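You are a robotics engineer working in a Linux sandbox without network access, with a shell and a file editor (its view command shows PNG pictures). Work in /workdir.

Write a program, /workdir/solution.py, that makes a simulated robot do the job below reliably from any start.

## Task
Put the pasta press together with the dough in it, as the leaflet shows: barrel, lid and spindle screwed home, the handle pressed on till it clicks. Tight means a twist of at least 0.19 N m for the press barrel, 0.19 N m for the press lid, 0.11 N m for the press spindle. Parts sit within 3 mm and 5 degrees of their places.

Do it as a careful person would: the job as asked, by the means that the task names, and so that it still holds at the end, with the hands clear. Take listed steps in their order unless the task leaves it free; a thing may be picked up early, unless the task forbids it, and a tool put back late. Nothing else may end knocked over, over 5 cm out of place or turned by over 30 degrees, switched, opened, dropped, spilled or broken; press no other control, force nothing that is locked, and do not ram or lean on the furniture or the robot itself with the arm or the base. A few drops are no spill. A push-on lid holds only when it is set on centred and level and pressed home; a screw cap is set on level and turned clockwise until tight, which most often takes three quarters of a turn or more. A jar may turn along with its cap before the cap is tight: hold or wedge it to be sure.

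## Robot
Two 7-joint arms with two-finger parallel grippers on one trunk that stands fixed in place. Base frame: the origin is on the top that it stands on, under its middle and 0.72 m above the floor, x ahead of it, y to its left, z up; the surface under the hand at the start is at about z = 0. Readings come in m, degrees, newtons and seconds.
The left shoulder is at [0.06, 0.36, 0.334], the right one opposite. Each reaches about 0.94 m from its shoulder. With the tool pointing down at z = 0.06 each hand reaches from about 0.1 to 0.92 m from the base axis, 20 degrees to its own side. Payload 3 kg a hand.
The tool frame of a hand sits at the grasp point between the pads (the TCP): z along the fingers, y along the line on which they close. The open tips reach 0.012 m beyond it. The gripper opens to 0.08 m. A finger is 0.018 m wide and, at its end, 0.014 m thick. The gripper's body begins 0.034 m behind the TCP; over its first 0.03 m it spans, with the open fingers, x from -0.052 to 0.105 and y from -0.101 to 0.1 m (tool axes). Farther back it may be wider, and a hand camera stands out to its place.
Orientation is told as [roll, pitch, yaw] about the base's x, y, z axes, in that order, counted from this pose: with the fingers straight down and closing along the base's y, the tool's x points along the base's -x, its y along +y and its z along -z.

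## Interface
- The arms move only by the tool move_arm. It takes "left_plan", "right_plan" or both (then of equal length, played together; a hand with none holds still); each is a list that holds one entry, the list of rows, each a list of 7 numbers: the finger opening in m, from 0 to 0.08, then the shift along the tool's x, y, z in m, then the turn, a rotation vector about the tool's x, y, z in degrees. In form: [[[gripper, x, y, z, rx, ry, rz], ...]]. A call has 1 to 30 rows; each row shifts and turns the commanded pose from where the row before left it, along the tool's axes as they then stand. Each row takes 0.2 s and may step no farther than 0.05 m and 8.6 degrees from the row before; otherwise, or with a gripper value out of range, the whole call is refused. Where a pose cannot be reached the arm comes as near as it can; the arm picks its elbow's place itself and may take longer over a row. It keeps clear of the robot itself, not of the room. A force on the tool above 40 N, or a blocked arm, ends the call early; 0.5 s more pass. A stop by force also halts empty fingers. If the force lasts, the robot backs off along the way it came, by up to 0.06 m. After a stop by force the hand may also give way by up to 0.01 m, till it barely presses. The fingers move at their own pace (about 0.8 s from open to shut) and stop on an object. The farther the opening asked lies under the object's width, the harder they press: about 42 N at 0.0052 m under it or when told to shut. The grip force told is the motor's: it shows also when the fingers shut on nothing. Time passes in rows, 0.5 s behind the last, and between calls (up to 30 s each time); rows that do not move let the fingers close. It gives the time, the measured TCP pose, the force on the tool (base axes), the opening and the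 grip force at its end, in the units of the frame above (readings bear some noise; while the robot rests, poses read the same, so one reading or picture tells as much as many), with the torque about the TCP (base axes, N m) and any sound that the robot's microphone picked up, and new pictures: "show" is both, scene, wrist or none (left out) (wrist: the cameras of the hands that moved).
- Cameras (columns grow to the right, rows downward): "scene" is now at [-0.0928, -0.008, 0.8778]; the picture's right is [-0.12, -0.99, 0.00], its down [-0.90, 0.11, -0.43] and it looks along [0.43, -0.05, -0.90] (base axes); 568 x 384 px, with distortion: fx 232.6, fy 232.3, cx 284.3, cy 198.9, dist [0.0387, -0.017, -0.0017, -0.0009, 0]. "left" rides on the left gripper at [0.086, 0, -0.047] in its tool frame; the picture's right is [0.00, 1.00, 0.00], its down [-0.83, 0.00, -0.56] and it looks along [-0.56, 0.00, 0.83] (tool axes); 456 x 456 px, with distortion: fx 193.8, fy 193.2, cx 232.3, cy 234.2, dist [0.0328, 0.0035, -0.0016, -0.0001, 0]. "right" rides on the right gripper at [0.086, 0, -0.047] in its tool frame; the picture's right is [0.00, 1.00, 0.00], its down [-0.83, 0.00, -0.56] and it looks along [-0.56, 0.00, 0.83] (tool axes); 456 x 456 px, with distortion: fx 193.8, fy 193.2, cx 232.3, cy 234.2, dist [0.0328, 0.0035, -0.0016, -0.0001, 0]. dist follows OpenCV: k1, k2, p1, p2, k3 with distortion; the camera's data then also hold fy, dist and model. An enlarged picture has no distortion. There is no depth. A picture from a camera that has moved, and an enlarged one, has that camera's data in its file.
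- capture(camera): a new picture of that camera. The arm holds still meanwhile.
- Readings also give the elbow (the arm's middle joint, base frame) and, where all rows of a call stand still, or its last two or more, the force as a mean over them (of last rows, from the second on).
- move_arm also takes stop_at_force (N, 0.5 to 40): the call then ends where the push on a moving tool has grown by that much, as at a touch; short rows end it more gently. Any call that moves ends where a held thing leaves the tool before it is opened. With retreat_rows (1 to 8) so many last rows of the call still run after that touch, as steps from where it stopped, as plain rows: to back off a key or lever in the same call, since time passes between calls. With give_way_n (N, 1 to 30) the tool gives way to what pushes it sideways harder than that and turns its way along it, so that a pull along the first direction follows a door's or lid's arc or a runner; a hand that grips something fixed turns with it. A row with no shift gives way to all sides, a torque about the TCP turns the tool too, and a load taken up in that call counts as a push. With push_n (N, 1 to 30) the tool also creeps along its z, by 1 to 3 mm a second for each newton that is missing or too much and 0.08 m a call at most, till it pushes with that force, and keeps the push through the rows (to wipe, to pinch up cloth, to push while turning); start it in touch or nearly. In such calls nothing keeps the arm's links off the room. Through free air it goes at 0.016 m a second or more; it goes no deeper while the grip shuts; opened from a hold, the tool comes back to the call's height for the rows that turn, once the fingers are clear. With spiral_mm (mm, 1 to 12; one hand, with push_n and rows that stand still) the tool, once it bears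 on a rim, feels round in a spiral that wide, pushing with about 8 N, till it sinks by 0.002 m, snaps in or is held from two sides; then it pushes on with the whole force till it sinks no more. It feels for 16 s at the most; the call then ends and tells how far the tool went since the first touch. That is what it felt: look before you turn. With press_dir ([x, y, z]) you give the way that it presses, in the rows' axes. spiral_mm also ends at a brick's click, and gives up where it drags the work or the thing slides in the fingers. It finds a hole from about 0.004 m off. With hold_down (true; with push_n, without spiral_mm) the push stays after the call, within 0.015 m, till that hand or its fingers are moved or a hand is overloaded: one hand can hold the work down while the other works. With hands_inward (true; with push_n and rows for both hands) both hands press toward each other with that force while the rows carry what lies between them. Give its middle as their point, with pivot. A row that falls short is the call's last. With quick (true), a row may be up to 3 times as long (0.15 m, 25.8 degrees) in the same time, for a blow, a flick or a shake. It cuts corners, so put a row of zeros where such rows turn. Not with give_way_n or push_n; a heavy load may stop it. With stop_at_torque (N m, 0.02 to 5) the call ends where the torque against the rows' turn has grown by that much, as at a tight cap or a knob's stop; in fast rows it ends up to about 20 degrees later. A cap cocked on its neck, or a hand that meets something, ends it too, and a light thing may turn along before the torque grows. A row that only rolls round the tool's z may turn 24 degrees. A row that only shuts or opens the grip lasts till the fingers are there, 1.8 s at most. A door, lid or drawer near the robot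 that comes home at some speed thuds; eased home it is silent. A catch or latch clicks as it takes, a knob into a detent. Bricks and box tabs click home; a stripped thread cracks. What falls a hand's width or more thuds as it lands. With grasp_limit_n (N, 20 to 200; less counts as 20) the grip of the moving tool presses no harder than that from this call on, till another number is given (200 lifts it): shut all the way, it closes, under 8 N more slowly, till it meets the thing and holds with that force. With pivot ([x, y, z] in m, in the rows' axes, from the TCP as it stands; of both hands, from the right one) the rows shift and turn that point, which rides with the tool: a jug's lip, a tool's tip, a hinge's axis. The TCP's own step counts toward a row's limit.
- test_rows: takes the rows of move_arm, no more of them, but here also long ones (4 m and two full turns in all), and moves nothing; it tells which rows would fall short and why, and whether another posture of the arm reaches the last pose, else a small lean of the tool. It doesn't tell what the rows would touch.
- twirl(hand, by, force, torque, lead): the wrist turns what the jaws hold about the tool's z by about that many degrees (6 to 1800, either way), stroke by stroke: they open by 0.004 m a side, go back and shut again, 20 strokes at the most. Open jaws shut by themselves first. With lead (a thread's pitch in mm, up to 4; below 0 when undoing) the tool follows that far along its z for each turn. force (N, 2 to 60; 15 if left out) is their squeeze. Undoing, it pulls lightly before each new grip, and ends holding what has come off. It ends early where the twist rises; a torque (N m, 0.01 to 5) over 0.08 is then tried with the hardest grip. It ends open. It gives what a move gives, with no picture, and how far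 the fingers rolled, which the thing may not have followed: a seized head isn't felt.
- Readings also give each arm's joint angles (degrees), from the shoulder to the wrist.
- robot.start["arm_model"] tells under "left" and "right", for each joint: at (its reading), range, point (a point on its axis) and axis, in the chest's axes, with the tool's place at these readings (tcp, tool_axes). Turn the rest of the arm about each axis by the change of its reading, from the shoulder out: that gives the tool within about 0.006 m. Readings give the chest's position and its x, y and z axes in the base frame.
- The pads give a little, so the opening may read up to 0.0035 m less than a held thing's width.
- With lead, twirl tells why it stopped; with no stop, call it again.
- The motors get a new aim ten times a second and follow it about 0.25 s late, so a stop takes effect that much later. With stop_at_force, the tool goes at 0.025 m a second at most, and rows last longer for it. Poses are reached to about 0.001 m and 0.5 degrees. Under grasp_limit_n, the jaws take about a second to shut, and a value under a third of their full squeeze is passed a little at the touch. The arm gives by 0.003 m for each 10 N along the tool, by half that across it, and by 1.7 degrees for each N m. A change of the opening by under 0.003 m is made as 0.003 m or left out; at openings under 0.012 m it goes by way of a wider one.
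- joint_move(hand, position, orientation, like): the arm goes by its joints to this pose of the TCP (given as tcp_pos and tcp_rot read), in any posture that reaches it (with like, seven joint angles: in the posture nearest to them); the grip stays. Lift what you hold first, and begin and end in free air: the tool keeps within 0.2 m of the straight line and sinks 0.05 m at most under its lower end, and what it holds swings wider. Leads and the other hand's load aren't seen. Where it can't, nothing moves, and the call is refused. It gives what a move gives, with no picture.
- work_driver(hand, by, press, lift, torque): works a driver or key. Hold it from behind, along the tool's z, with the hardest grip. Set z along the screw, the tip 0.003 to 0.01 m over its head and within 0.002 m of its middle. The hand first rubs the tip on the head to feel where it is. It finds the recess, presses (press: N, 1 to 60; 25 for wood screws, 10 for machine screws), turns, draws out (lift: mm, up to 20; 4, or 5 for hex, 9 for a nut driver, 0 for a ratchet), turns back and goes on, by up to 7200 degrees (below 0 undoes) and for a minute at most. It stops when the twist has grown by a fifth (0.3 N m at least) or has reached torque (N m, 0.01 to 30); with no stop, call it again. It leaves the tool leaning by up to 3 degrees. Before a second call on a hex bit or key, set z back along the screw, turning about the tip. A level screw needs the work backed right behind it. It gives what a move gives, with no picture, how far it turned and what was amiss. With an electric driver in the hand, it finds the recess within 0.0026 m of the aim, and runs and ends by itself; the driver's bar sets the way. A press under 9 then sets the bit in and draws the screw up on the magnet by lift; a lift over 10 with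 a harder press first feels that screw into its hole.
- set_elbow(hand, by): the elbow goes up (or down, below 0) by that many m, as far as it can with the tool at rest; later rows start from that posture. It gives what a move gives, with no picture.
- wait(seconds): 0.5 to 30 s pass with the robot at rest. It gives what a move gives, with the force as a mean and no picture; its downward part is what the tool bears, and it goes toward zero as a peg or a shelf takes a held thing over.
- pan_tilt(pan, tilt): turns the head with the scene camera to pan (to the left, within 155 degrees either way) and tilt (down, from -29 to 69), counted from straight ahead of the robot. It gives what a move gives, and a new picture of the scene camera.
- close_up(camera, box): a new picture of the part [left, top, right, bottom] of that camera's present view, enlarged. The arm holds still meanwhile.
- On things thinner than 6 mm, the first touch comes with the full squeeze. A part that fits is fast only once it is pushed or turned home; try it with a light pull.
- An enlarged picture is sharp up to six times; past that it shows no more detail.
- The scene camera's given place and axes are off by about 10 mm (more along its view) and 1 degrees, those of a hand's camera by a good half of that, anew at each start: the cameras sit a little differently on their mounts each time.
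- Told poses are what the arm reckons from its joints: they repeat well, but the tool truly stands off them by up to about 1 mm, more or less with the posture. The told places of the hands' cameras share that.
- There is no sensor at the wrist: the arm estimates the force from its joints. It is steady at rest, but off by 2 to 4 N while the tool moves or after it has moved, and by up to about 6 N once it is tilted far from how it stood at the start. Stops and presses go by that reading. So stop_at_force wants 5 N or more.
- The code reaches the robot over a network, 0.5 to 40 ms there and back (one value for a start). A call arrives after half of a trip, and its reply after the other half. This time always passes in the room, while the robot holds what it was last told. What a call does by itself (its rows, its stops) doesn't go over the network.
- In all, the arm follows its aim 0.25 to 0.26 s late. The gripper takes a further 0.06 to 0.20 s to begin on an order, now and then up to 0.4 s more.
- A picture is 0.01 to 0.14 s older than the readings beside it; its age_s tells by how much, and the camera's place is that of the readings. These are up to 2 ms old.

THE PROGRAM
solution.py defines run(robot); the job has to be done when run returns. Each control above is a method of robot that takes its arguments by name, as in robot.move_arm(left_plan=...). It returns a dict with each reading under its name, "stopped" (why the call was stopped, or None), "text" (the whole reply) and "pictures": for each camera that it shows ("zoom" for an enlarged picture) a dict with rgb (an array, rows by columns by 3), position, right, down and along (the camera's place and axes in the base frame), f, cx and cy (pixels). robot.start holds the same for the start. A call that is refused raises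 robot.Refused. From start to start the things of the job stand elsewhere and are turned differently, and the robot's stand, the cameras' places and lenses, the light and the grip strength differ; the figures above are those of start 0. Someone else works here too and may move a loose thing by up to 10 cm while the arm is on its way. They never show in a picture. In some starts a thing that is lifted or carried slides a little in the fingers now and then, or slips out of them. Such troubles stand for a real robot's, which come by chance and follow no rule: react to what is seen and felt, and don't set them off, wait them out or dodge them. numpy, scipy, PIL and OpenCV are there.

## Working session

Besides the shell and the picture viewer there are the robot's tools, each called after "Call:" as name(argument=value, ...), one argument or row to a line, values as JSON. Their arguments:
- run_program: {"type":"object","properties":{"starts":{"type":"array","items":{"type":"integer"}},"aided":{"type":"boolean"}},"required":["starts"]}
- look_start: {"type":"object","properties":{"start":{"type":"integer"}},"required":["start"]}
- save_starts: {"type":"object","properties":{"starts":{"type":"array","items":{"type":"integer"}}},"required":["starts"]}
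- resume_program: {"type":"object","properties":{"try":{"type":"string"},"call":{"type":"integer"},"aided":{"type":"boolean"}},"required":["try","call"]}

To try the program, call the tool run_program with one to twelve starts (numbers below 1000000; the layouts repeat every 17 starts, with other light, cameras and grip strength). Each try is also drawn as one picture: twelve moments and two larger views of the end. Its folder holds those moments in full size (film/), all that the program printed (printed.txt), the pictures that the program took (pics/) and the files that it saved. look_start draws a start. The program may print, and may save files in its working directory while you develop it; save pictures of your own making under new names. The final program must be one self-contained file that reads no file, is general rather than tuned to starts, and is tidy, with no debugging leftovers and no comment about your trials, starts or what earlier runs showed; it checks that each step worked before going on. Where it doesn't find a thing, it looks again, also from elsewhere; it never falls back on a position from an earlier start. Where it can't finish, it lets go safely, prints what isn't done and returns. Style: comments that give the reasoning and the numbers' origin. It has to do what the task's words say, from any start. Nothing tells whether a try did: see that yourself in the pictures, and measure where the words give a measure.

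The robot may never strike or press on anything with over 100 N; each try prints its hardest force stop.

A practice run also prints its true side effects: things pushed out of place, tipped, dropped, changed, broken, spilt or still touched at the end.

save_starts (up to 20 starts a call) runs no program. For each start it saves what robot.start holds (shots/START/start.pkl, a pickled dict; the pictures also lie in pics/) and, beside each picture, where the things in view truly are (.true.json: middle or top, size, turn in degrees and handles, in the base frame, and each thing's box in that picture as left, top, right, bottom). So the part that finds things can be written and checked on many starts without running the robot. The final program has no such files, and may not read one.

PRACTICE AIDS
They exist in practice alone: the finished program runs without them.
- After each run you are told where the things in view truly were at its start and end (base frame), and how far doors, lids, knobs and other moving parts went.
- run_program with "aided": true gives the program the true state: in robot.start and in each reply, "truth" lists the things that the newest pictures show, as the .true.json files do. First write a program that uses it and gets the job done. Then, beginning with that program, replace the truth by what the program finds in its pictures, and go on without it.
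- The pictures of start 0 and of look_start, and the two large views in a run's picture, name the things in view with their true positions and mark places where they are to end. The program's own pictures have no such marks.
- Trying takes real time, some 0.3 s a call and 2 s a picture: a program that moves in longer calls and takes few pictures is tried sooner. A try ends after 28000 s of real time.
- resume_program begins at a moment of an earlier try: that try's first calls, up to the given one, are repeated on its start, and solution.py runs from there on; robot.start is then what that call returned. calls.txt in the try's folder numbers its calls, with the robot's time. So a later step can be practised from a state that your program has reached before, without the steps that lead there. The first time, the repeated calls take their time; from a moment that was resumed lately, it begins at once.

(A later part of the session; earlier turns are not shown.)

```bash
cd /workdir/dev; cat src/84_looking.py
```

```text
# -------------------------------------------------------------------- looking

# From 0.48 m up a hand camera sees 0.65 m of the table's depth past its fingers. The first four
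# vantages cover what the arms reach; the others see behind things and farther out.
VANTAGE_HEIGHT = 0.48
VANTAGES = [(0.32, 0.2), (0.32, -0.2), (0.32, 0.6), (0.32, -0.6)]
MORE_VANTAGES = [(0.5, 0.0), (0.2, 0.0), (0.5, 0.4), (0.5, -0.4), (0.2, 0.75), (0.2, -0.75)]
STEREO = 0.055 * np.array([X, Y, -X, -Y, 0 * X])
# Worths: a thing in plain view has 0.55 to 0.8, a chance likeness under 0.45, mostly far under.
SURE, LIKELY, FAINT = 0.55, 0.36, 0.25
HOLE_SHOWS = 0.48  # the handle's hole has about 0.7, a plain face up to 0.3
ON_AXIS = freedom_of([(X, 3 * MM), (Y, 3 * MM), (Z, 0.7 * MM)], [(Z, 8)])


def corners(part, at):
    return apply(at, part.cloud[::5])


class Looker:
    def __init__(self, mover):
        self.mover, self.scene = mover, mover.scene
        self.eyes = {arm: Eye(arm) for arm in mover.arms}
        self.misled = []  # (part, spot) where a close look did not find what was expected

    def calibrate(self, arm):
        """With the hand above all that may be on the table; where the fingers do not stand out
        against what lies below them, again from a little aside."""
        start = shifted(arm.tool, max(CEILING + 0.07 - arm.tool[2, 3], 0) * Z)
        for aside in 0.06 * np.array([0 * X, -X, X, Y, -Y]):
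            arm.settle(shifted(start, aside), 5 * MM)
            if self.eyes[arm].calibrate():
                return
        raise Trouble(f"the {arm.side} camera cannot make out its fingers")

    def survey(self, wanted, near=None):
        """Look down on the table until the wanted things are found: from all usual vantages, or,
        given a spot, from the nearest first. After troubles, the vantages are varied."""
        vantages = VANTAGES + MORE_VANTAGES
        if near is not None:
            vantages.sort(key=lambda v: np.hypot(*(v - near[:2])) + 0.25 * (v in MORE_VANTAGES))
        worths, vary = {}, min(self.mover.restless / 8, 0.07)
        for part in wanted:
            self.scene.loose.pop(part, None)
        for count, vantage in enumerate(vantages, 1):
            self.look_down(vantage, self.mover.chance.uniform(-vary, vary, 2), wanted, worths)
            enough = SURE if count < len(VANTAGES) else LIKELY + 0.05
            if (near is not None or count >= len(VANTAGES)) and all(worths.get(p, 0) > enough for p in wanted):
                break

    def look_down(self, vantage, aside, wanted, worths):
        mover, scene = self.mover, self.scene
        arm = mover.arms[vantage[1] < 0]
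        eye = self.eyes[arm]
        yaws = np.array([0, 20, -20, 180, 45, -45, 90, -90])
        # Leaning the hand back by 20 degrees puts the clear part of the picture straight down.
        tools = pose([*(vantage + aside), VANTAGE_HEIGHT], turn(Z, yaws) @ TOOL_DOWN @ turn(Y, 20)) @ pose(-eye.mount[:3, 3])
        moves = mover.moves(mover.space(arm), [pose(STEREO) @ tool for tool in tools], WIDE,
                            0.5 * np.abs(np.sin(np.radians(yaws))))
        if not moves:
            return
        stroke, views = mover.begin(arm, moves).stroke, []
        if arm.asked < WIDE and not arm.held:
            arm.jaws(WIDE)
        for tool in stroke:
            arm.settle(tool, 5 * MM, 0.025)
            views.append(eye.snap())
        if eye.cast is None:
            eye.cast = colour_cast(views[-1])
            for view in views:
                view.cast = eye.cast
        for part in wanted:
            self.pick_out(eye, views, part, vantage, worths)
        robot = np.vstack([robot_balls(a.side, a.joints) for a in mover.arms] + [TRUNK_BALLS])
        scene.add_relief(vantage, views, robot)

    def pick_out(self, eye, views, part, vantage, worths):
        """Try a part's likely places in enlarged pictures, and note the best."""
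        scene = self.scene
        if worths.get(part, 0) > 0.68:
            return
        others = scene.shapes(part)
        fits = search(views, part, vantage, 0.36, others)
        if STAND in scene.loose and part in SEATS and np.hypot(*(scene.loose[STAND][:2, 3] - vantage)) < 0.4:
            for floor in {0.1, *(h + p.shape.bounds[1, 2] for p, h in scene.fitted.items() if p in (BARREL, LID))}:
                fits += search(views, part, scene.loose[STAND][:2, 3], 0.07 if floor == 0.1 else 0.02, others, floor)
        tried = []
        for value, at in sorted(fits, key=lambda f: -f[0]):
            spot = apply(at, part.shape.middle)
            if value < FAINT or len(tried) == 6 or worths.get(part, 0) > value + 0.25:
                break
            if any(np.linalg.norm(spot - s) < 0.025 for s in tried) or scene.crowded(part, at, scene.things(part)):
                continue
            tried.append(spot)
            value, at = self.study(eye, part, at, views)
            value -= 0.12 * sum(p is part and np.linalg.norm(spot - s) < 0.015 for p, s in self.misled)
            if value > worths.get(part, LIKELY):
                worths[part], scene.loose[part] = value, at

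    def study(self, eye, part, at, wide=()):
        """A close-up of a loose thing that is known roughly; every way of resting is tried anew."""
        view, others = eye.close_up(corners(part, at), 0.02), self.scene.shapes(part)
        floor = max(apply(at, part.cloud)[:, 2].min() - 0.005, 0)
        value, at = matched([view], part, [at], 0.012, others)
        fit = max([(value + 0.01, at)] + search([view], part, apply(at, part.shape.middle), 0.015, others, floor),
                  key=lambda f: f[0])
        value, at = grounded([*wide, view], part, fit, others)
        if part in (STAND, HOLDER):  # these stand level, and it is the place of their tops that counts
            at = pose(apply(at, part.shape.bounds[1] * Z) * [1, 1, 0], aligning(at[:3, 2], Z) @ at[:3, :3])
        return value, at

    def locate(self, arm, part, again=False):
        """Where a loose thing is, seen from near by."""
        eye, at, others = self.eyes[arm], self.scene.loose[part], self.scene.shapes(part)
        if again:
            view = eye.close_up(corners(part, at), 0.008)
            value, at = grounded([view], part, matched([view], part, [at], 0.004, others), others)
        else:
            value, at = self.study(eye, part, at)
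        if value < FAINT:
            spot = apply(self.scene.loose[part], part.shape.middle)
            self.misled.append((part, spot))
            raise Lost(part, spot, f"the {part.name} is not where it was")
        if part is HANDLE:
            at = facing(at, self.scene.hole)
        self.scene.loose[part] = at
        return at

    def in_hand(self, arm):
        """Measure how the part sits in the fingers. Between the pads it can only slide and swivel."""
        part, hold = arm.held
        tool = arm.tool
        at, (x, y, z) = tool @ inverse(hold.grasp), tool[:3, :3].T
        view = self.eyes[arm].close_up(corners(part, at), 0.012)
        view.own = view.own[:1]
        freedom = freedom_of([(x, 2 * MM), (z, 2 * MM), (y, 0.3 * MM)], [(y, 3), (x, 0.7), (z, 0.7)])
        model = squeezed(round(arm.opening, 4)) if part is DOUGH else part
        value, found = matched([view], model, [at], 0.003, self.scene.shapes(), freedom)
        if value < SURE:
            swivels = [tool @ pose(rotation=turn(Y, a)) @ inverse(hold.grasp) for a in range(-60, 61, 6)]
            wider = matched([view], model, swivels, 0.012, self.scene.shapes(), freedom, 4)
            value, found = max((value, found), (wider[0] - 0.05, wider[1]), key=lambda f: f[0])
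        if value < FAINT / 2:  # the grip tells that it is there
            raise Trouble(f"cannot make out the {part.name} in the hand")
        arm.held = Held(part, hold._replace(grasp=inverse(found) @ tool))

    def aim(self, arm, seat, base, least=0.0):
        """The base's pose as this arm's camera sees it; that takes out the arm's own error, too.
        It stays as it is where less than the least share of the guide's edges is in sight."""
        scene, guide, eye = self.scene, seat.guide, self.eyes[arm]
        owner = OWNER.get(guide, guide)
        lift = pose(scene.fitted.get(owner, 0) * Z)
        at, others = pose(base[:3, 3] * [1, 1, 0], base[:3, :3]) @ lift, scene.shapes(owner, DIE)
        whole = eye.view(eye.lens)
        edges = apply(at, guide.shape.edges(apply(inverse(at), whole.eye), 2 * MM)[0])
        if in_sight(whole, edges, others).mean() < least:
            return base
        view = eye.close_up(edges, 0.01)
        starts = [at @ pose(rotation=turn(Z, a)) for a in (range(0, 90, 6) if guide is SQUARE else [0])]
        value, at = matched([view], guide, starts, 0.005, others, ON_AXIS, 4)
        if value < FAINT:
            raise Lost(HOLDER if guide is HOLDER else STAND, base[:3, 3], f"the {guide.name} is not where it was")
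        return at @ inverse(lift)

    def overlook(self, tools):
        """Bring a hand to the best of the poses, by preference the one that is out already."""
        mover = self.mover
        arm, moves = mover.either(lambda arm: mover.moves(mover.space(arm), np.array(tools)[:, None], WIDE))
        mover.begin(arm, moves)
        return arm

    def in_press(self, part, arm=None):
        """Look at the part on the press's axis, from where the arm is if one is named. Gives the
        part's pose, or None unless it sits there straight."""
        scene, seat = self.scene, SEATS[part]
        if not arm:
            top = scene.on_axis(max(seat.rest + part.shape.bounds[1, 2], seat.mouth))
            # The dough lies deep in the barrel, so the camera has to be nearly over it.
            lean = TOOL_DOWN @ turn(Y, 22 * (part is DOUGH))
            tools = backed(top @ pose(rotation=turn(Z, np.arange(0, 360, 30)) @ lean), 0.07)
            arm = self.mover.active
            if not any(distance < 0.04 and angle < 18 for distance, angle in (gap(t, arm.tool) for t in tools)):
                arm = self.overlook(tools)
        starts = [scene.on_axis(height) for height in {seat.rest, seat.home}]
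        view = self.eyes[arm].close_up(corners(part, starts[0]), 0.012)
        if part is HANDLE:
            starts = [starts[0] @ pose(rotation=turn(Z, a)) for a in range(0, 180, 5)]
        freedom = freedom_of([(X, 2 * MM), (Y, 2 * MM), (Z, 3 * MM)], [(X, 2), (Y, 2), (Z, 5)])
        value, at = matched([view], part, starts, 0.004, scene.shapes(part), freedom)
        astray = np.hypot(*(at[:2, 3] - scene.loose[STAND][:2, 3]))
        sits = (value > FAINT and astray < 4 * MM and angle_between(at[:3, 2], Z) < 5
                and seat.home - seat.doubt < at[2, 3] < seat.rest + seat.doubt)
        return at if sits else None

    def find_hole(self):
        """The handle's outline does not tell on which of its four faces it lies. It is looked at
        from both sides; where no face shows the hole, that is underneath."""
        scene = self.scene
        at, signs = scene.loose[HANDLE], [(HOLE_SHOWS, -Z)]
        for side in (1, -1):
            spot, toward = apply(at, HANDLE.shape.middle), side * unit(np.cross(Z, at[:3, 0]))
            headings = np.degrees(np.arctan2(toward[1], toward[0])) + np.array([0, 20, -20])
            # Between the open fingers, the camera sees a thing 0.12 m ahead and as far below.
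            tools = [pose(spot, turn(Z, heading)) @ pose((-0.12, 0, 0.12) * np.array(far), TOOL_DOWN @ turn(Y, lean))
                     @ pose(-self.eyes[self.mover.active].mount[:3, 3])
                     for heading in headings for far in (1, 1.6) for lean in (0, -20)]
            with contextlib.suppress(Trouble):
                view = self.eyes[self.overlook(tools)].close_up(corners(HANDLE, at), 0.01)
                at = matched([view], HANDLE, rolls(at), 0.006, scene.shapes(HANDLE), keep=4)[1]
                signs += [(hole_sign(view, roll), -roll[:3, 2]) for roll in rolls(at)]
        scene.hole = max(signs, key=lambda sign: sign[0])[1]
        scene.loose[HANDLE] = facing(scene.loose[HANDLE], scene.hole)
```

```bash
cd /workdir/dev; cat src/86_routes.py
```

```text
# ------------------------------------------ choosing how a part gets to the press

STAND_OFF, HOVER, LIFT = 0.07, 0.025, 0.04  # before a grasp, over a seat, after a grasp or letting go
DETOUR = 2.0  # the merit that it costs to let go of a part on the way
MEETINGS = grid((0.3, 0.42), (-0.2, 0, 0.2), (0.2, 0.34))  # places where both hands can reach in sideways


class Route(NamedTuple):
    """The next thing that an arm does with a part, with the merit of all that has to follow."""
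    merit: float = -np.inf
    arm: Optional[Arm] = None
    hold: Optional[Hold] = None
    moves: tuple = ()
    seat: Optional[Seat] = None  # in putting: the seat, and the pose of what bears it
    base: Optional[np.ndarray] = None
    taker: Optional["Route"] = None  # in handing over: what the other arm does


def best(routes):
    return max(routes, key=lambda route: route.merit, default=Route())


def jaw_room(hold):
    return min(hold.width + CLEARANCE, WIDE)


class Router:
    """Weighs the ways of one part, for the table as it now is. Where no hold does for both taking
    it and fitting it, it is stood upright on the way and taken again, or passed to the other hand."""

    def __init__(self, mover, part):
        self.mover, self.scene, self.part = mover, mover.scene, part
        self.spaces = {arm: mover.space(arm, (part,)) for arm in mover.arms}
        self.fittings = {}
        self.footprint = cKDTree(np.vstack([self.scene.rough[:, :2], [[-1, 0]]]))

    def take(self, arm, hold, at, tight):
        """In a tight place the hand is turned in finer steps, and may come from straight above."""
        tools = np.array(alike(self.part, at, 7.5 if tight else 15)) @ hold.grasp
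        tools = tools[(tools[:, 2, 2] < -0.15) & (lowest_finger(tools, jaw_room(hold)) > -2.5 * MM)]
        tools = off_table(tools, jaw_room(hold))
        starts = backed(tools, STAND_OFF)
        if tight:
            tools, starts = np.vstack([tools, tools]), np.vstack([starts, shifted(tools, 0.055 * Z)])
        strokes = np.stack([starts, (starts + 2 * tools) / 3, tools, shifted(tools, LIFT * Z)], 1)
        moves = self.mover.moves(self.spaces[arm], strokes, jaw_room(hold),
                                 hold.cost + np.abs(tools[:, 2, 1]) + self.risks(tools))
        return Route(moves[0].merit, arm, hold, moves) if moves else Route()

    def risks(self, tools):
        """The relief can miss a thin rail, so the palm had better not be low over anything at all;
        nor is a grasp tried again the way in which it went wrong."""
        palm = apply(tools, PALM_BALLS[::3, :3])
        over = self.footprint.query(palm[..., :2], distance_upper_bound=0.015)[0] < np.inf
        risks = 0.7 * (over & (palm[..., 2] < 0.1)).any(1)
        for bad in self.mover.mishaps:
            like = np.abs(tools[:, :3, 1] @ bad[:3, 1]) * (tools[:, :3, 2] @ bad[:3, 2])
            risks += 2 * like ** 6 * (np.linalg.norm(tools[:, :3, 3] - bad[:3, 3], axis=1) < 0.03)
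        return risks

    def put(self, arm, hold, seat, base, attitude=np.eye(4)):
        """Each stroke passes the pose for looking at the seat, the one over it, the one in it and the retreat."""
        height = release_height(seat, hold)
        if height is None or (attitude @ hold.grasp)[2, 2] > 0.05:
            return Route()
        tools = base @ pose(rotation=turn(Z, np.arange(0, 360, 15))) @ attitude @ hold.grasp
        over, down = shifted(tools, (seat.mouth + HOVER) * Z), shifted(tools, height * Z)
        # The part itself may hide the seat below it, so that is first looked at from one side.
        aside = self.part in (HANDLE, BARREL) or hold.grasp[2, 0] > 0.2
        look = backed(over, 0.03) @ pose(0.035 * Y * aside)
        # The fingers come within 2 mm of a bore's rim by design, so that is no obstacle.
        space = self.mover.space(arm, (self.part, seat.guide)) if seat.inside else self.spaces[arm]
        moves = self.mover.moves(space, np.stack([look, over, down, backed(down, LIFT)], 1), jaw_room(hold),
                                 spin=(-50, 50) if seat.guide is SQUARE or seat.guide is LID else (0, 0),
                                 least=-MM if OWNER.get(seat.guide) is STAND else MM)
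        return Route(moves[0].merit, arm, hold, moves, seat, base) if moves else Route()

    def fit(self, arm, hold):
        key = arm, hold.grasp.tobytes()
        if key not in self.fittings:
            self.fittings[key] = (self.put(arm, hold, SEATS[self.part], self.scene.loose[STAND])
                                  if serves(self.part, hold) else Route())
        return self.fittings[key]

    def fetch(self, at, onward, tight=False):
        """The best grasp of the part at a pose, given the merit of going on from each hold."""
        holds = HOLDS[self.part] + SPARE_HOLDS.get(self.part, []) * tight
        routes = [self.take(arm, hold, at, tight) for hold in holds for arm in self.mover.arms
                  if onward != self.fit or self.fit(arm, hold).moves]
        found = Route()
        for route in sorted(routes, key=lambda route: -route.merit)[:10]:
            if route.merit - 0.2 > found.merit:  # going on costs at least that
                found = best([found, route._replace(merit=route.merit + onward(route.arm, route.hold).merit)])
        return found

    def spots(self):
        return self.scene.spots(self.part)

    def stations(self):
        """Where the part can stand and then go straight to the press: (merit, seat, base)."""
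        if self.part is SPINDLE:
            places = [(IN_HOLDER, self.scene.loose[HOLDER])] if HOLDER in self.scene.loose else []
        else:
            places = [(ON_SPOT, spot) for spot in self.spots]
        return [(self.fetch(shifted(base, seat.rest * Z), self.fit).merit, seat, base) for seat, base in places]

    def stand_up(self, arm, hold):
        found = Route()
        for merit, seat, base in sorted(self.stations, key=lambda s: -s[0]):
            if merit - DETOUR - 0.25 > found.merit:
                route = self.put(arm, hold, seat, base)
                found = best([found, route._replace(merit=route.merit + merit - DETOUR)])
        return found

    def lay_down(self, arm, hold):
        """Out of the hand onto a bare place, where a better hold may be had."""
        attitudes = [rest @ pose(rotation=turn(Z, half)) for rest, _ in self.part.rests[:3] for half in (0, 180)]
        attitude = min(attitudes, key=lambda a: (a @ hold.grasp)[2, 2])  # the hand most nearly from above
        route = best(self.put(arm, hold, ON_SPOT, spot, attitude) for spot in self.spots)
        if not route.moves:
            return route
        at = route.moves[0].stroke[2] @ inverse(hold.grasp)
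        onward = best(self.fetch(at, way) for way in (self.fit, self.stand_up))
        return route._replace(merit=route.merit + max(onward.merit, -5 * DETOUR) - DETOUR)

    def hand_over(self, arm, hold):
        """Of the holds in which the other hand gets on, the best that leaves room between the hands."""
        taker, giver, offers = self.mover.partner(arm), hand_balls(jaw_room(hold)), []
        giver = np.vstack([placed(backed(hold.grasp, by), giver) for by in (0, 0.02)])
        for take in HOLDS[self.part]:
            if angle_between(take.grasp[:3, 2], -Z) > 50:
                continue
            hand, grasps = hand_balls(jaw_room(take)), np.array(alike(self.part, np.eye(4), 30)) @ take.grasp
            rooms = np.min([ball_gaps(apply(backed(grasps, by), hand[:, :3]), hand[:, 3], giver[:, :3], giver[:, 3])
                            for by in (0, 0.02)], 0)
            if rooms.max() > 3 * MM:
                onward = self.fit(taker, take).merit
                onward = onward if np.isfinite(onward) else self.stand_up(taker, take).merit
                offers += [(onward - take.cost - shortfall(room, 0.015), take, grasp)
                           for room, grasp in zip(rooms, grasps) if room > max(rooms.max() - 2 * MM, 3 * MM)]
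        offers = sorted((offer for offer in offers if np.isfinite(offer[0])), key=lambda offer: -offer[0])
        return best(self.meet(arm, hold, take, grasp, merit - 1.5 * DETOUR) for merit, take, grasp in offers[:2])

    def meet(self, arm, hold, take, grasp, merit):
        """A pose of the part in the air at which each hand comes from its own side."""
        mover, taker = self.mover, self.mover.partner(arm)
        crosswise = aligning(unit(hold.grasp[:3, 2] - grasp[:3, 2]), -np.sign(SHOULDER[arm.side][1]) * Y)
        frames = pose(MEETINGS[:, None], turn(Y, np.arange(0, 360, 30)) @ crosswise).reshape(-1, 4, 4)
        frames = frames @ pose(-self.part.shape.middle)
        giving = np.stack([frames @ hold.grasp, backed(frames @ hold.grasp, 0.06)], 1)
        taking = np.stack([backed(frames @ grasp, STAND_OFF), frames @ grasp], 1)
        apart = {move.choice: move.merit for move in mover.moves(self.spaces[taker], taking, jaw_room(take))}
        gives = [move for move in mover.moves(self.spaces[arm], giving, jaw_room(hold)) if move.choice in apart]
        for give in sorted(gives, key=lambda move: -move.merit - apart[move.choice])[:6]:
            space = mover.space(taker, (self.part,), link_balls(arm.side, give.joints))
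            for move in mover.moves(space, taking[[give.choice]], jaw_room(take)):
                return Route(merit + give.merit + move.merit, arm, hold, [give], taker=Route(0, taker, take, [move]))
        return Route()

    def choose(self, weigh):
        """The ways on, from the plainest; a longer one is weighed only where it may be better."""
        route = Route()
        for onward, enough in ((self.fit, 1.75), (self.stand_up, 4), (self.lay_down, 4.5), (self.hand_over, 0)):
            route = best([route, weigh(onward)])
            if route.merit > -enough * DETOUR:
                break
        return route

    def first(self):
        """How to take the part from where it lies."""
        at = self.scene.loose[self.part]
        route = self.choose(lambda onward: self.fetch(at, onward))
        if route.merit > -DETOUR * (1 + (self.part is SPINDLE and at[2, 2] < 0.7)):
            return route
        return best([route, self.choose(lambda onward: self.fetch(at, onward, True))])

    def next(self, arm, fresh):
        """Where to go with the part in hand. Unless its hold is fresh, the plainest way has failed."""
        hold = arm.held.hold
        failed = None if fresh else self.fit if self.fit(arm, hold).moves else self.stand_up
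        return self.choose(lambda onward: Route() if onward == failed else onward(arm, hold))
```

```bash
cd /workdir/dev; cat src/88_handling.py src/90_job.py
```

```text
# ------------------------------------------------------------- handling a part

TOUCH = 6  # N; the force reading is off by up to 4 N in motion
WIDTH_GIVE = 3.5 * MM  # the pads give, so the opening reads up to this much under the width
# The dough gives about 1 mm for each newton, less where the pads lie aslant on it, and keeps a dent
# from about 7 N on; 1.3 N hold its 60 g.
DOUGH_SQUEEZE, DOUGH_SQUEEZE_ASLANT, DOUGH_HELD = 3 * MM, 2.4 * MM, 1.3


class Handler:
    def __init__(self, looker):
        self.looker, self.mover, self.scene = looker, looker.mover, looker.scene

    def feel(self, arm, goal, pace=2 * MM, force=TOUCH):
        """A slow straight move that ends at a touch. Noise can end it, too: only a stop that
        comes again at the same place is a touch. True if the goal was reached."""
        for _ in range(8):
            before = arm.tool
            arm.slide(goal, pace, stop_at_force=force)
            if not arm.link.reading["stopped"]:
                return True
            if gap(before, arm.tool)[0] < MM:
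                break
        return False

    def take(self, part, route):
        """Go to the part, look again from near by and from nearer, grip it and lift it."""
        arm, hold, scene = route.arm, route.hold, self.scene
        arm.jaws(jaw_room(hold))
        start, _, planned, _ = self.mover.begin(arm, route.moves).stroke
        back = unit((start - planned)[:3, 3])

        def grasp_at(at):
            frame = min(alike(part, at, 7.5), key=lambda frame: gap(frame @ hold.grasp, planned)[1])
            return frame, off_table(frame @ hold.grasp, arm.asked)

        def come_to(goal):
            if not self.feel(arm, goal, 4 * MM, 10):
                self.mover.mishaps.append(planned)
                arm.slide(start)
                raise Trouble(f"the fingers met something on the way to the {part.name}")
            arm.settle(goal)

        frame, tool = grasp_at(self.looker.locate(arm, part))
        if gap(tool, planned)[0] > 0.008 or gap(tool, planned)[1] > 8:
            return  # the way in was not checked for this place, so it is planned anew
        come_to(shifted(tool, 0.03 * back))
        frame, tool = grasp_at(self.looker.locate(arm, part, again=True))
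        come_to(tool)
        if not self.grip(arm, part, hold._replace(grasp=inverse(frame) @ arm.tool)):
            self.mover.mishaps.append(planned)
            arm.slide(start)
            raise Trouble(f"the fingers missed the {part.name}")
        # Out of the holder, the spindle has to rise by the depth of the hole first.
        upright = scene.loose.pop(part)[2, 2] > 0.9
        rise = LIFT + IN_HOLDER.mouth * (part is SPINDLE and upright)
        for _ in range(4):  # a part that swivels in the fingers keeps one end on the table
            arm.settle(shifted(arm.tool, rise * Z), 3 * MM)
            self.looker.in_hand(arm)
            if apply(arm.tool @ inverse(arm.held.hold.grasp), part.cloud)[:, 2].min() > LIFT / 2:
                break
            rise = 0.03

    def grip(self, arm, part, hold):
        """Rigid parts get the full grip. The jaws stop up to 1 mm off the opening asked, so on
        the dough they begin on the safe side, and are shut anew where that holds too lightly.
        False, with the jaws open again, where they have not met the part as they should."""
        aslant = 0.2 < abs(hold.grasp[2, 2]) < 0.98
        for more in np.array([0, 0.4, 0.8, 1.6]) * MM:
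            opening = 0
            if part is DOUGH:
                arm.jaws(hold.width + 4 * MM)  # from near by they meet it slowly
                opening = hold.width - (DOUGH_SQUEEZE_ASLANT if aslant else DOUGH_SQUEEZE) - more
            arm.jaws(opening)
            arm.play(np.zeros((3, 6)))
            if part is not DOUGH or arm.squeeze > DOUGH_HELD:
                break
        least = opening - 3 * MM if part is DOUGH else hold.width - WIDTH_GIVE - MM
        if arm.gripping and least < arm.opening < hold.width + 2 * MM:
            arm.held = Held(part, hold)
        else:
            arm.jaws(jaw_room(hold))
        return arm.held is not None

    def hand_over(self, route):
        giver, taker, part = route.arm, route.taker.arm, route.arm.held.part
        self.mover.begin(giver, route.moves)
        self.looker.in_hand(giver)
        taker.jaws(jaw_room(route.taker.hold))
        planned = self.mover.begin(taker, route.taker.moves, alone=False).stroke[1]
        # The part may have slid on the way; the grasp goes with it.
        tool = giver.tool @ inverse(giver.held.hold.grasp) @ route.hold.grasp @ inverse(route.moves[0].stroke[0]) @ planned
        if gap(tool, planned)[0] > 0.006 or gap(tool, planned)[1] > 8:
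            raise Trouble(f"the {part.name} has slid in the fingers")
        taker.settle(backed(tool, 0.04), MM)
        if not (self.feel(taker, tool, 3 * MM, 8) and self.grip(taker, part, route.taker.hold)):
            taker.slide(backed(tool, STAND_OFF))
            raise Trouble(f"the other hand does not get hold of the {part.name}")
        self.let_go(giver)
        self.looker.in_hand(taker)

    def put(self, route):
        """Carry the part over its seat, line it up by sight and lower it by touch."""
        arm, seat, looker = route.arm, route.seat, self.looker
        part, base = arm.held.part, route.base
        stroke = self.mover.begin(arm, route.moves).stroke
        # The part's pose on the base, at height 0.
        frame = shifted(stroke[1] @ inverse(route.hold.grasp), -(seat.mouth + HOVER) * Z - base[:3, 3])

        def tool_at(height):
            return shifted(frame, base[:3, 3] + height * Z) @ arm.held.hold.grasp

        for step, clear in enumerate((HOVER, 5 * MM, 5 * MM, 5 * MM, 5 * MM)):
            looker.in_hand(arm)
            if seat is SEATS[part] and not serves(part, arm.held.hold) or release_height(seat, arm.held.hold) is None:
                raise Trouble(f"the {part.name} has slid in the fingers")
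            if seat.guide:
                base = looker.aim(arm, seat, base, 0.45 * (step > 0))
            if seat.guide is SQUARE:
                frame = min(pose(rotation=base[:3, :3] @ turn(Z, np.arange(0, 360, 90))), key=lambda f: gap(f, frame)[1])
            goal = tool_at(seat.mouth + clear)
            if gap(goal, arm.tool)[0] < 0.8 * MM and gap(goal, arm.tool)[1] < 1:
                break
            arm.settle(goal, 0.3 * MM)
        arm.link.clicks = 0
        height = release_height(seat, arm.held.hold)
        self.lower(arm, tool_at(height), max(2.2 * MM, (seat.mouth - height) / 4), feels_end=not seat.inside)
        if seat is SEATS[part]:
            self.scene.loose[STAND] = pose(base[:3, 3] * [1, 1, 0], route.base[:3, :3])
            self.scene.fitted[part] = seat.rest
        else:
            self.scene.loose[part] = shifted(frame, base[:3, 3] * [1, 1, 0] + seat.rest * Z)
            self.scene.hole = -frame[:3, 2] if part is HANDLE else None
        if not (seat is SEATS[part] and part in (SPINDLE, HANDLE)):
            self.let_go(arm)

    def lower(self, arm, goal, slack, feels_end):
        """Down to within slack of the goal. A part that lands on a rim instead is helped to find the opening."""
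        def short():
            return arm.tool[2, 3] - goal[2, 3] > slack

        self.feel(arm, shifted(goal, -3 * MM * feels_end * Z))
        if short() and arm.held.part is not DOUGH:
            arm.play(np.zeros((3, 6)), push_n=8, spiral_mm=3, press_dir=(-arm.tool[2, :3]).tolist())
            self.feel(arm, shifted(arm.tool, (goal[2, 3] - arm.tool[2, 3]) * Z))
        if short():
            raise Trouble(f"the {arm.held.part.name} does not go in")

    def let_go(self, arm, hold=None):
        hold, arm.held = hold or arm.held.hold, None
        arm.jaws(jaw_room(hold))
        arm.settle(backed(arm.tool, LIFT), 3 * MM)

    def screw(self, part):
        """Turn a part that rests on its thread clockwise, until the twist that is asked for stops
        the wrist. That is well over what counts as tight, as the wrist's reading is off by about
        0.1 N m. A stop short of the thread's length has to come twice running. Gives the turns
        made, or None where no stop came."""
        seat, hold = SEATS[part], HOLDS[part][0]
        arm = self.mover.carrier or self.straddle(part, hold)
        arm.held, stops, turns = None, 0, 0.0  # it is the thread that holds it from now on
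        for _ in range(8):
            stopped = arm.call("twirl", hand=arm.side, by=1800, force=35, lead=seat.lead, torque=seat.twist + 0.22)
            turns += abs(arm.link.reading["fingers rolled"]) / 360
            stops = stops + 1 if stopped and "torque asked" in stopped else 0
            if stops == 2 or turns > seat.turns + (-0.2 if stops else 2):
                break
        self.let_go(arm, hold)
        return turns if stops else None

    def unscrew(self, part):
        """Take off a part that has not run down its thread."""
        seat, hold = SEATS[part], HOLDS[part][0]
        arm = self.straddle(part, hold)
        for _ in range(4):
            arm.call("twirl", hand=arm.side, by=-1800, force=25, lead=-seat.lead, torque=1.0)
            if arm.gripping and self.grip(arm, part, hold):
                del self.scene.fitted[part]
                return
        self.let_go(arm, hold)

    def straddle(self, part, hold):
        """Bring an open hand round the part in the press, on its axis."""
        mover, scene = self.mover, self.scene
        tools = [frame @ hold.grasp for frame in alike(part, scene.on_axis(scene.fitted[part]), 30)]
        strokes = [[backed(tool, 0.05), tool] for tool in tools]
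        arm, moves = mover.either(lambda arm: mover.moves(mover.space(arm, (part,)), strokes, WIDE, spin=(-70, 70)))
        arm.jaws(jaw_room(hold))
        tool = mover.begin(arm, moves).stroke[1]
        at = self.looker.in_press(part, arm)
        if at is None:
            raise Lost(part, tool[:3, 3], f"the {part.name} does not sit straight")
        scene.fitted[part] = at[2, 3]
        tool = pose(at[:3, 3] + hold.grasp[:3, 3], tool[:3, :3])
        if not self.feel(arm, tool, 5 * MM, 10):
            raise Trouble(f"the fingers met something on the way to the {part.name}")
        arm.settle(tool)
        return arm

    def press(self, arm):
        """Press the handle on until it clicks, which takes 5 to 25 N."""
        for force in (10, 16, 22, 28, 34):
            if not arm.link.clicks:
                arm.slide(shifted(arm.tool, -0.014 * Z), MM, stop_at_force=force)
        if not arm.link.clicks:
            del self.scene.fitted[HANDLE]
            raise Trouble("it does not click")
        self.let_go(arm)


# -------------------------------------------------------------------- the job

class Job:
    ROUNDS = 24  # moves and mishaps that one part may take
    SEARCHES = 3  # of the whole table for one thing, in vain

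    def __init__(self, robot):
        self.scene = Scene()
        self.mover = Mover(Link(robot), self.scene)
        self.looker = Looker(self.mover)
        self.handler = Handler(self.looker)
        self.to_do = list(SEATS)
        self.last_seen = {}  # of things that were lost: the spot near which to look first
        self.tries = 0  # to put the part down out of its present hold

    def work(self):
        for arm in self.mover.arms:
            self.looker.calibrate(arm)
        self.looker.survey([STAND, HOLDER, *SEATS])
        self.mover.floor = 0.0
        while self.to_do:
            self.mover.restless = 0.0
            if not self.persist(self.advance, self.to_do[0], self.ROUNDS):
                return
            self.to_do.pop(0)

    def persist(self, step, part, rounds):
        """Repeat a step until it says that it is through, with a fresh start after each trouble."""
        trouble = None
        for _ in range(rounds):
            try:
                if trouble:
                    trouble = None
                    self.withdraw()
                if step(part):
                    return True
            except Trouble as new:
                print(f"{part.name}: {new}")
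                trouble = new
                self.mover.restless += 0.15
                if isinstance(trouble, Lost):
                    self.last_seen[trouble.part] = trouble.spot
                    self.scene.loose.pop(trouble.part, None)
                    self.scene.fitted.pop(trouble.part, None)
                    self.scene.hole = None
        return False

    def withdraw(self):
        """Lift the hand out of whatever it was at."""
        arm = self.mover.carrier or self.mover.active
        if arm and arm.tool[2, 3] < 0.34:
            arm.slide(shifted(arm.tool, LIFT * Z), 5 * MM, stop_at_force=12)

    def advance(self, part):
        """Do the next thing that the part needs, as things now stand. True once it is home."""
        scene, handler, arm = self.scene, self.handler, self.mover.carrier
        if STAND not in scene.loose:
            self.find(STAND)
        elif part in scene.fitted:
            return self.finish(part)
        elif arm:
            route = Router(self.mover, part).next(arm, self.tries < 3)
            if not route.moves:
                raise Trouble("there is no place to put it")
            self.tries = 0 if route.taker else self.tries + 1
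            (handler.hand_over if route.taker else handler.put)(route)
        elif part not in scene.loose:
            self.find(part)
        elif part is HANDLE and scene.hole is None:
            self.looker.find_hole()
        else:
            route = Router(self.mover, part).first()
            if not route.moves:
                raise Lost(part, scene.loose[part][:3, 3], "no hand can take it")
            self.tries = 0
            handler.take(part, route)
        return False

    def find(self, thing):
        """A part that was lost over the press may well have fallen into its place."""
        scene, spot = self.scene, self.last_seen.get(thing)
        over_press = thing is not STAND and spot is not None and np.hypot(*(spot - scene.on_axis(0)[:3, 3])[:2]) < 0.05
        for _ in range(self.SEARCHES):
            at = self.looker.in_press(thing) if over_press else None
            if at is None:
                self.looker.survey([thing], spot)
            elif thing is HANDLE:  # it cannot be pressed home from a hold that is not known
                scene.loose[thing] = at
            else:
                scene.fitted[thing] = at[2, 3]
            if thing in scene.loose or thing in scene.fitted:
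                return
            self.mover.restless += 0.3
        raise Hopeless(f"the {thing.name} is nowhere to be seen")

    def finish(self, part):
        """Screw or press a part that rests in its place, and see that it is home."""
        seat, handler = SEATS[part], self.handler
        turns = handler.screw(part) if seat.lead else None
        # The click, and getting tight after just the thread's length, are the surest signs; else the camera tells.
        if part is HANDLE and self.mover.carrier:
            handler.press(self.mover.carrier)
        elif turns is None or abs(turns - seat.turns) > 0.7:
            at = self.looker.in_press(part)
            if at is None:
                raise Lost(part, self.scene.on_axis(0)[:3, 3], "it does not sit in its place")
            # Where it is down and no stop came, the fingers have slipped round it, which takes more than the twist needed.
            if seat.lead and at[2, 3] > seat.home + seat.doubt:
                handler.unscrew(part)
                raise Trouble("it has not run down its thread")
        self.scene.fitted[part] = seat.home
        return True

    def set_down(self, part):
        arm = self.mover.carrier
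        route = Router(self.mover, part).lay_down(arm, arm.held.hold) if arm else Route()
        if route.moves:
            self.handler.put(route)
        return not self.mover.carrier

    def leave(self):
        """Empty hands, clear of the table."""
        if self.mover.carrier:
            self.persist(self.set_down, self.mover.carrier.held.part, 4)
        for arm in self.mover.arms:
            with contextlib.suppress(Trouble):
                if arm.held:  # no bare place was within reach: it goes onto what lies below
                    self.handler.feel(arm, shifted(arm.tool, -arm.tool[2, 3] * Z), 4 * MM)
                    self.handler.let_go(arm)
                self.mover.park(arm)


def run(robot):
    job = Job(robot)
    try:
        job.work()
    except (Trouble, Hopeless) as why:
        print(f"Stopped: {why}.")
    finally:
        job.leave()
        print("Not done: " + ", ".join(part.name for part in job.to_do) if job.to_do else "The press is together.")
```

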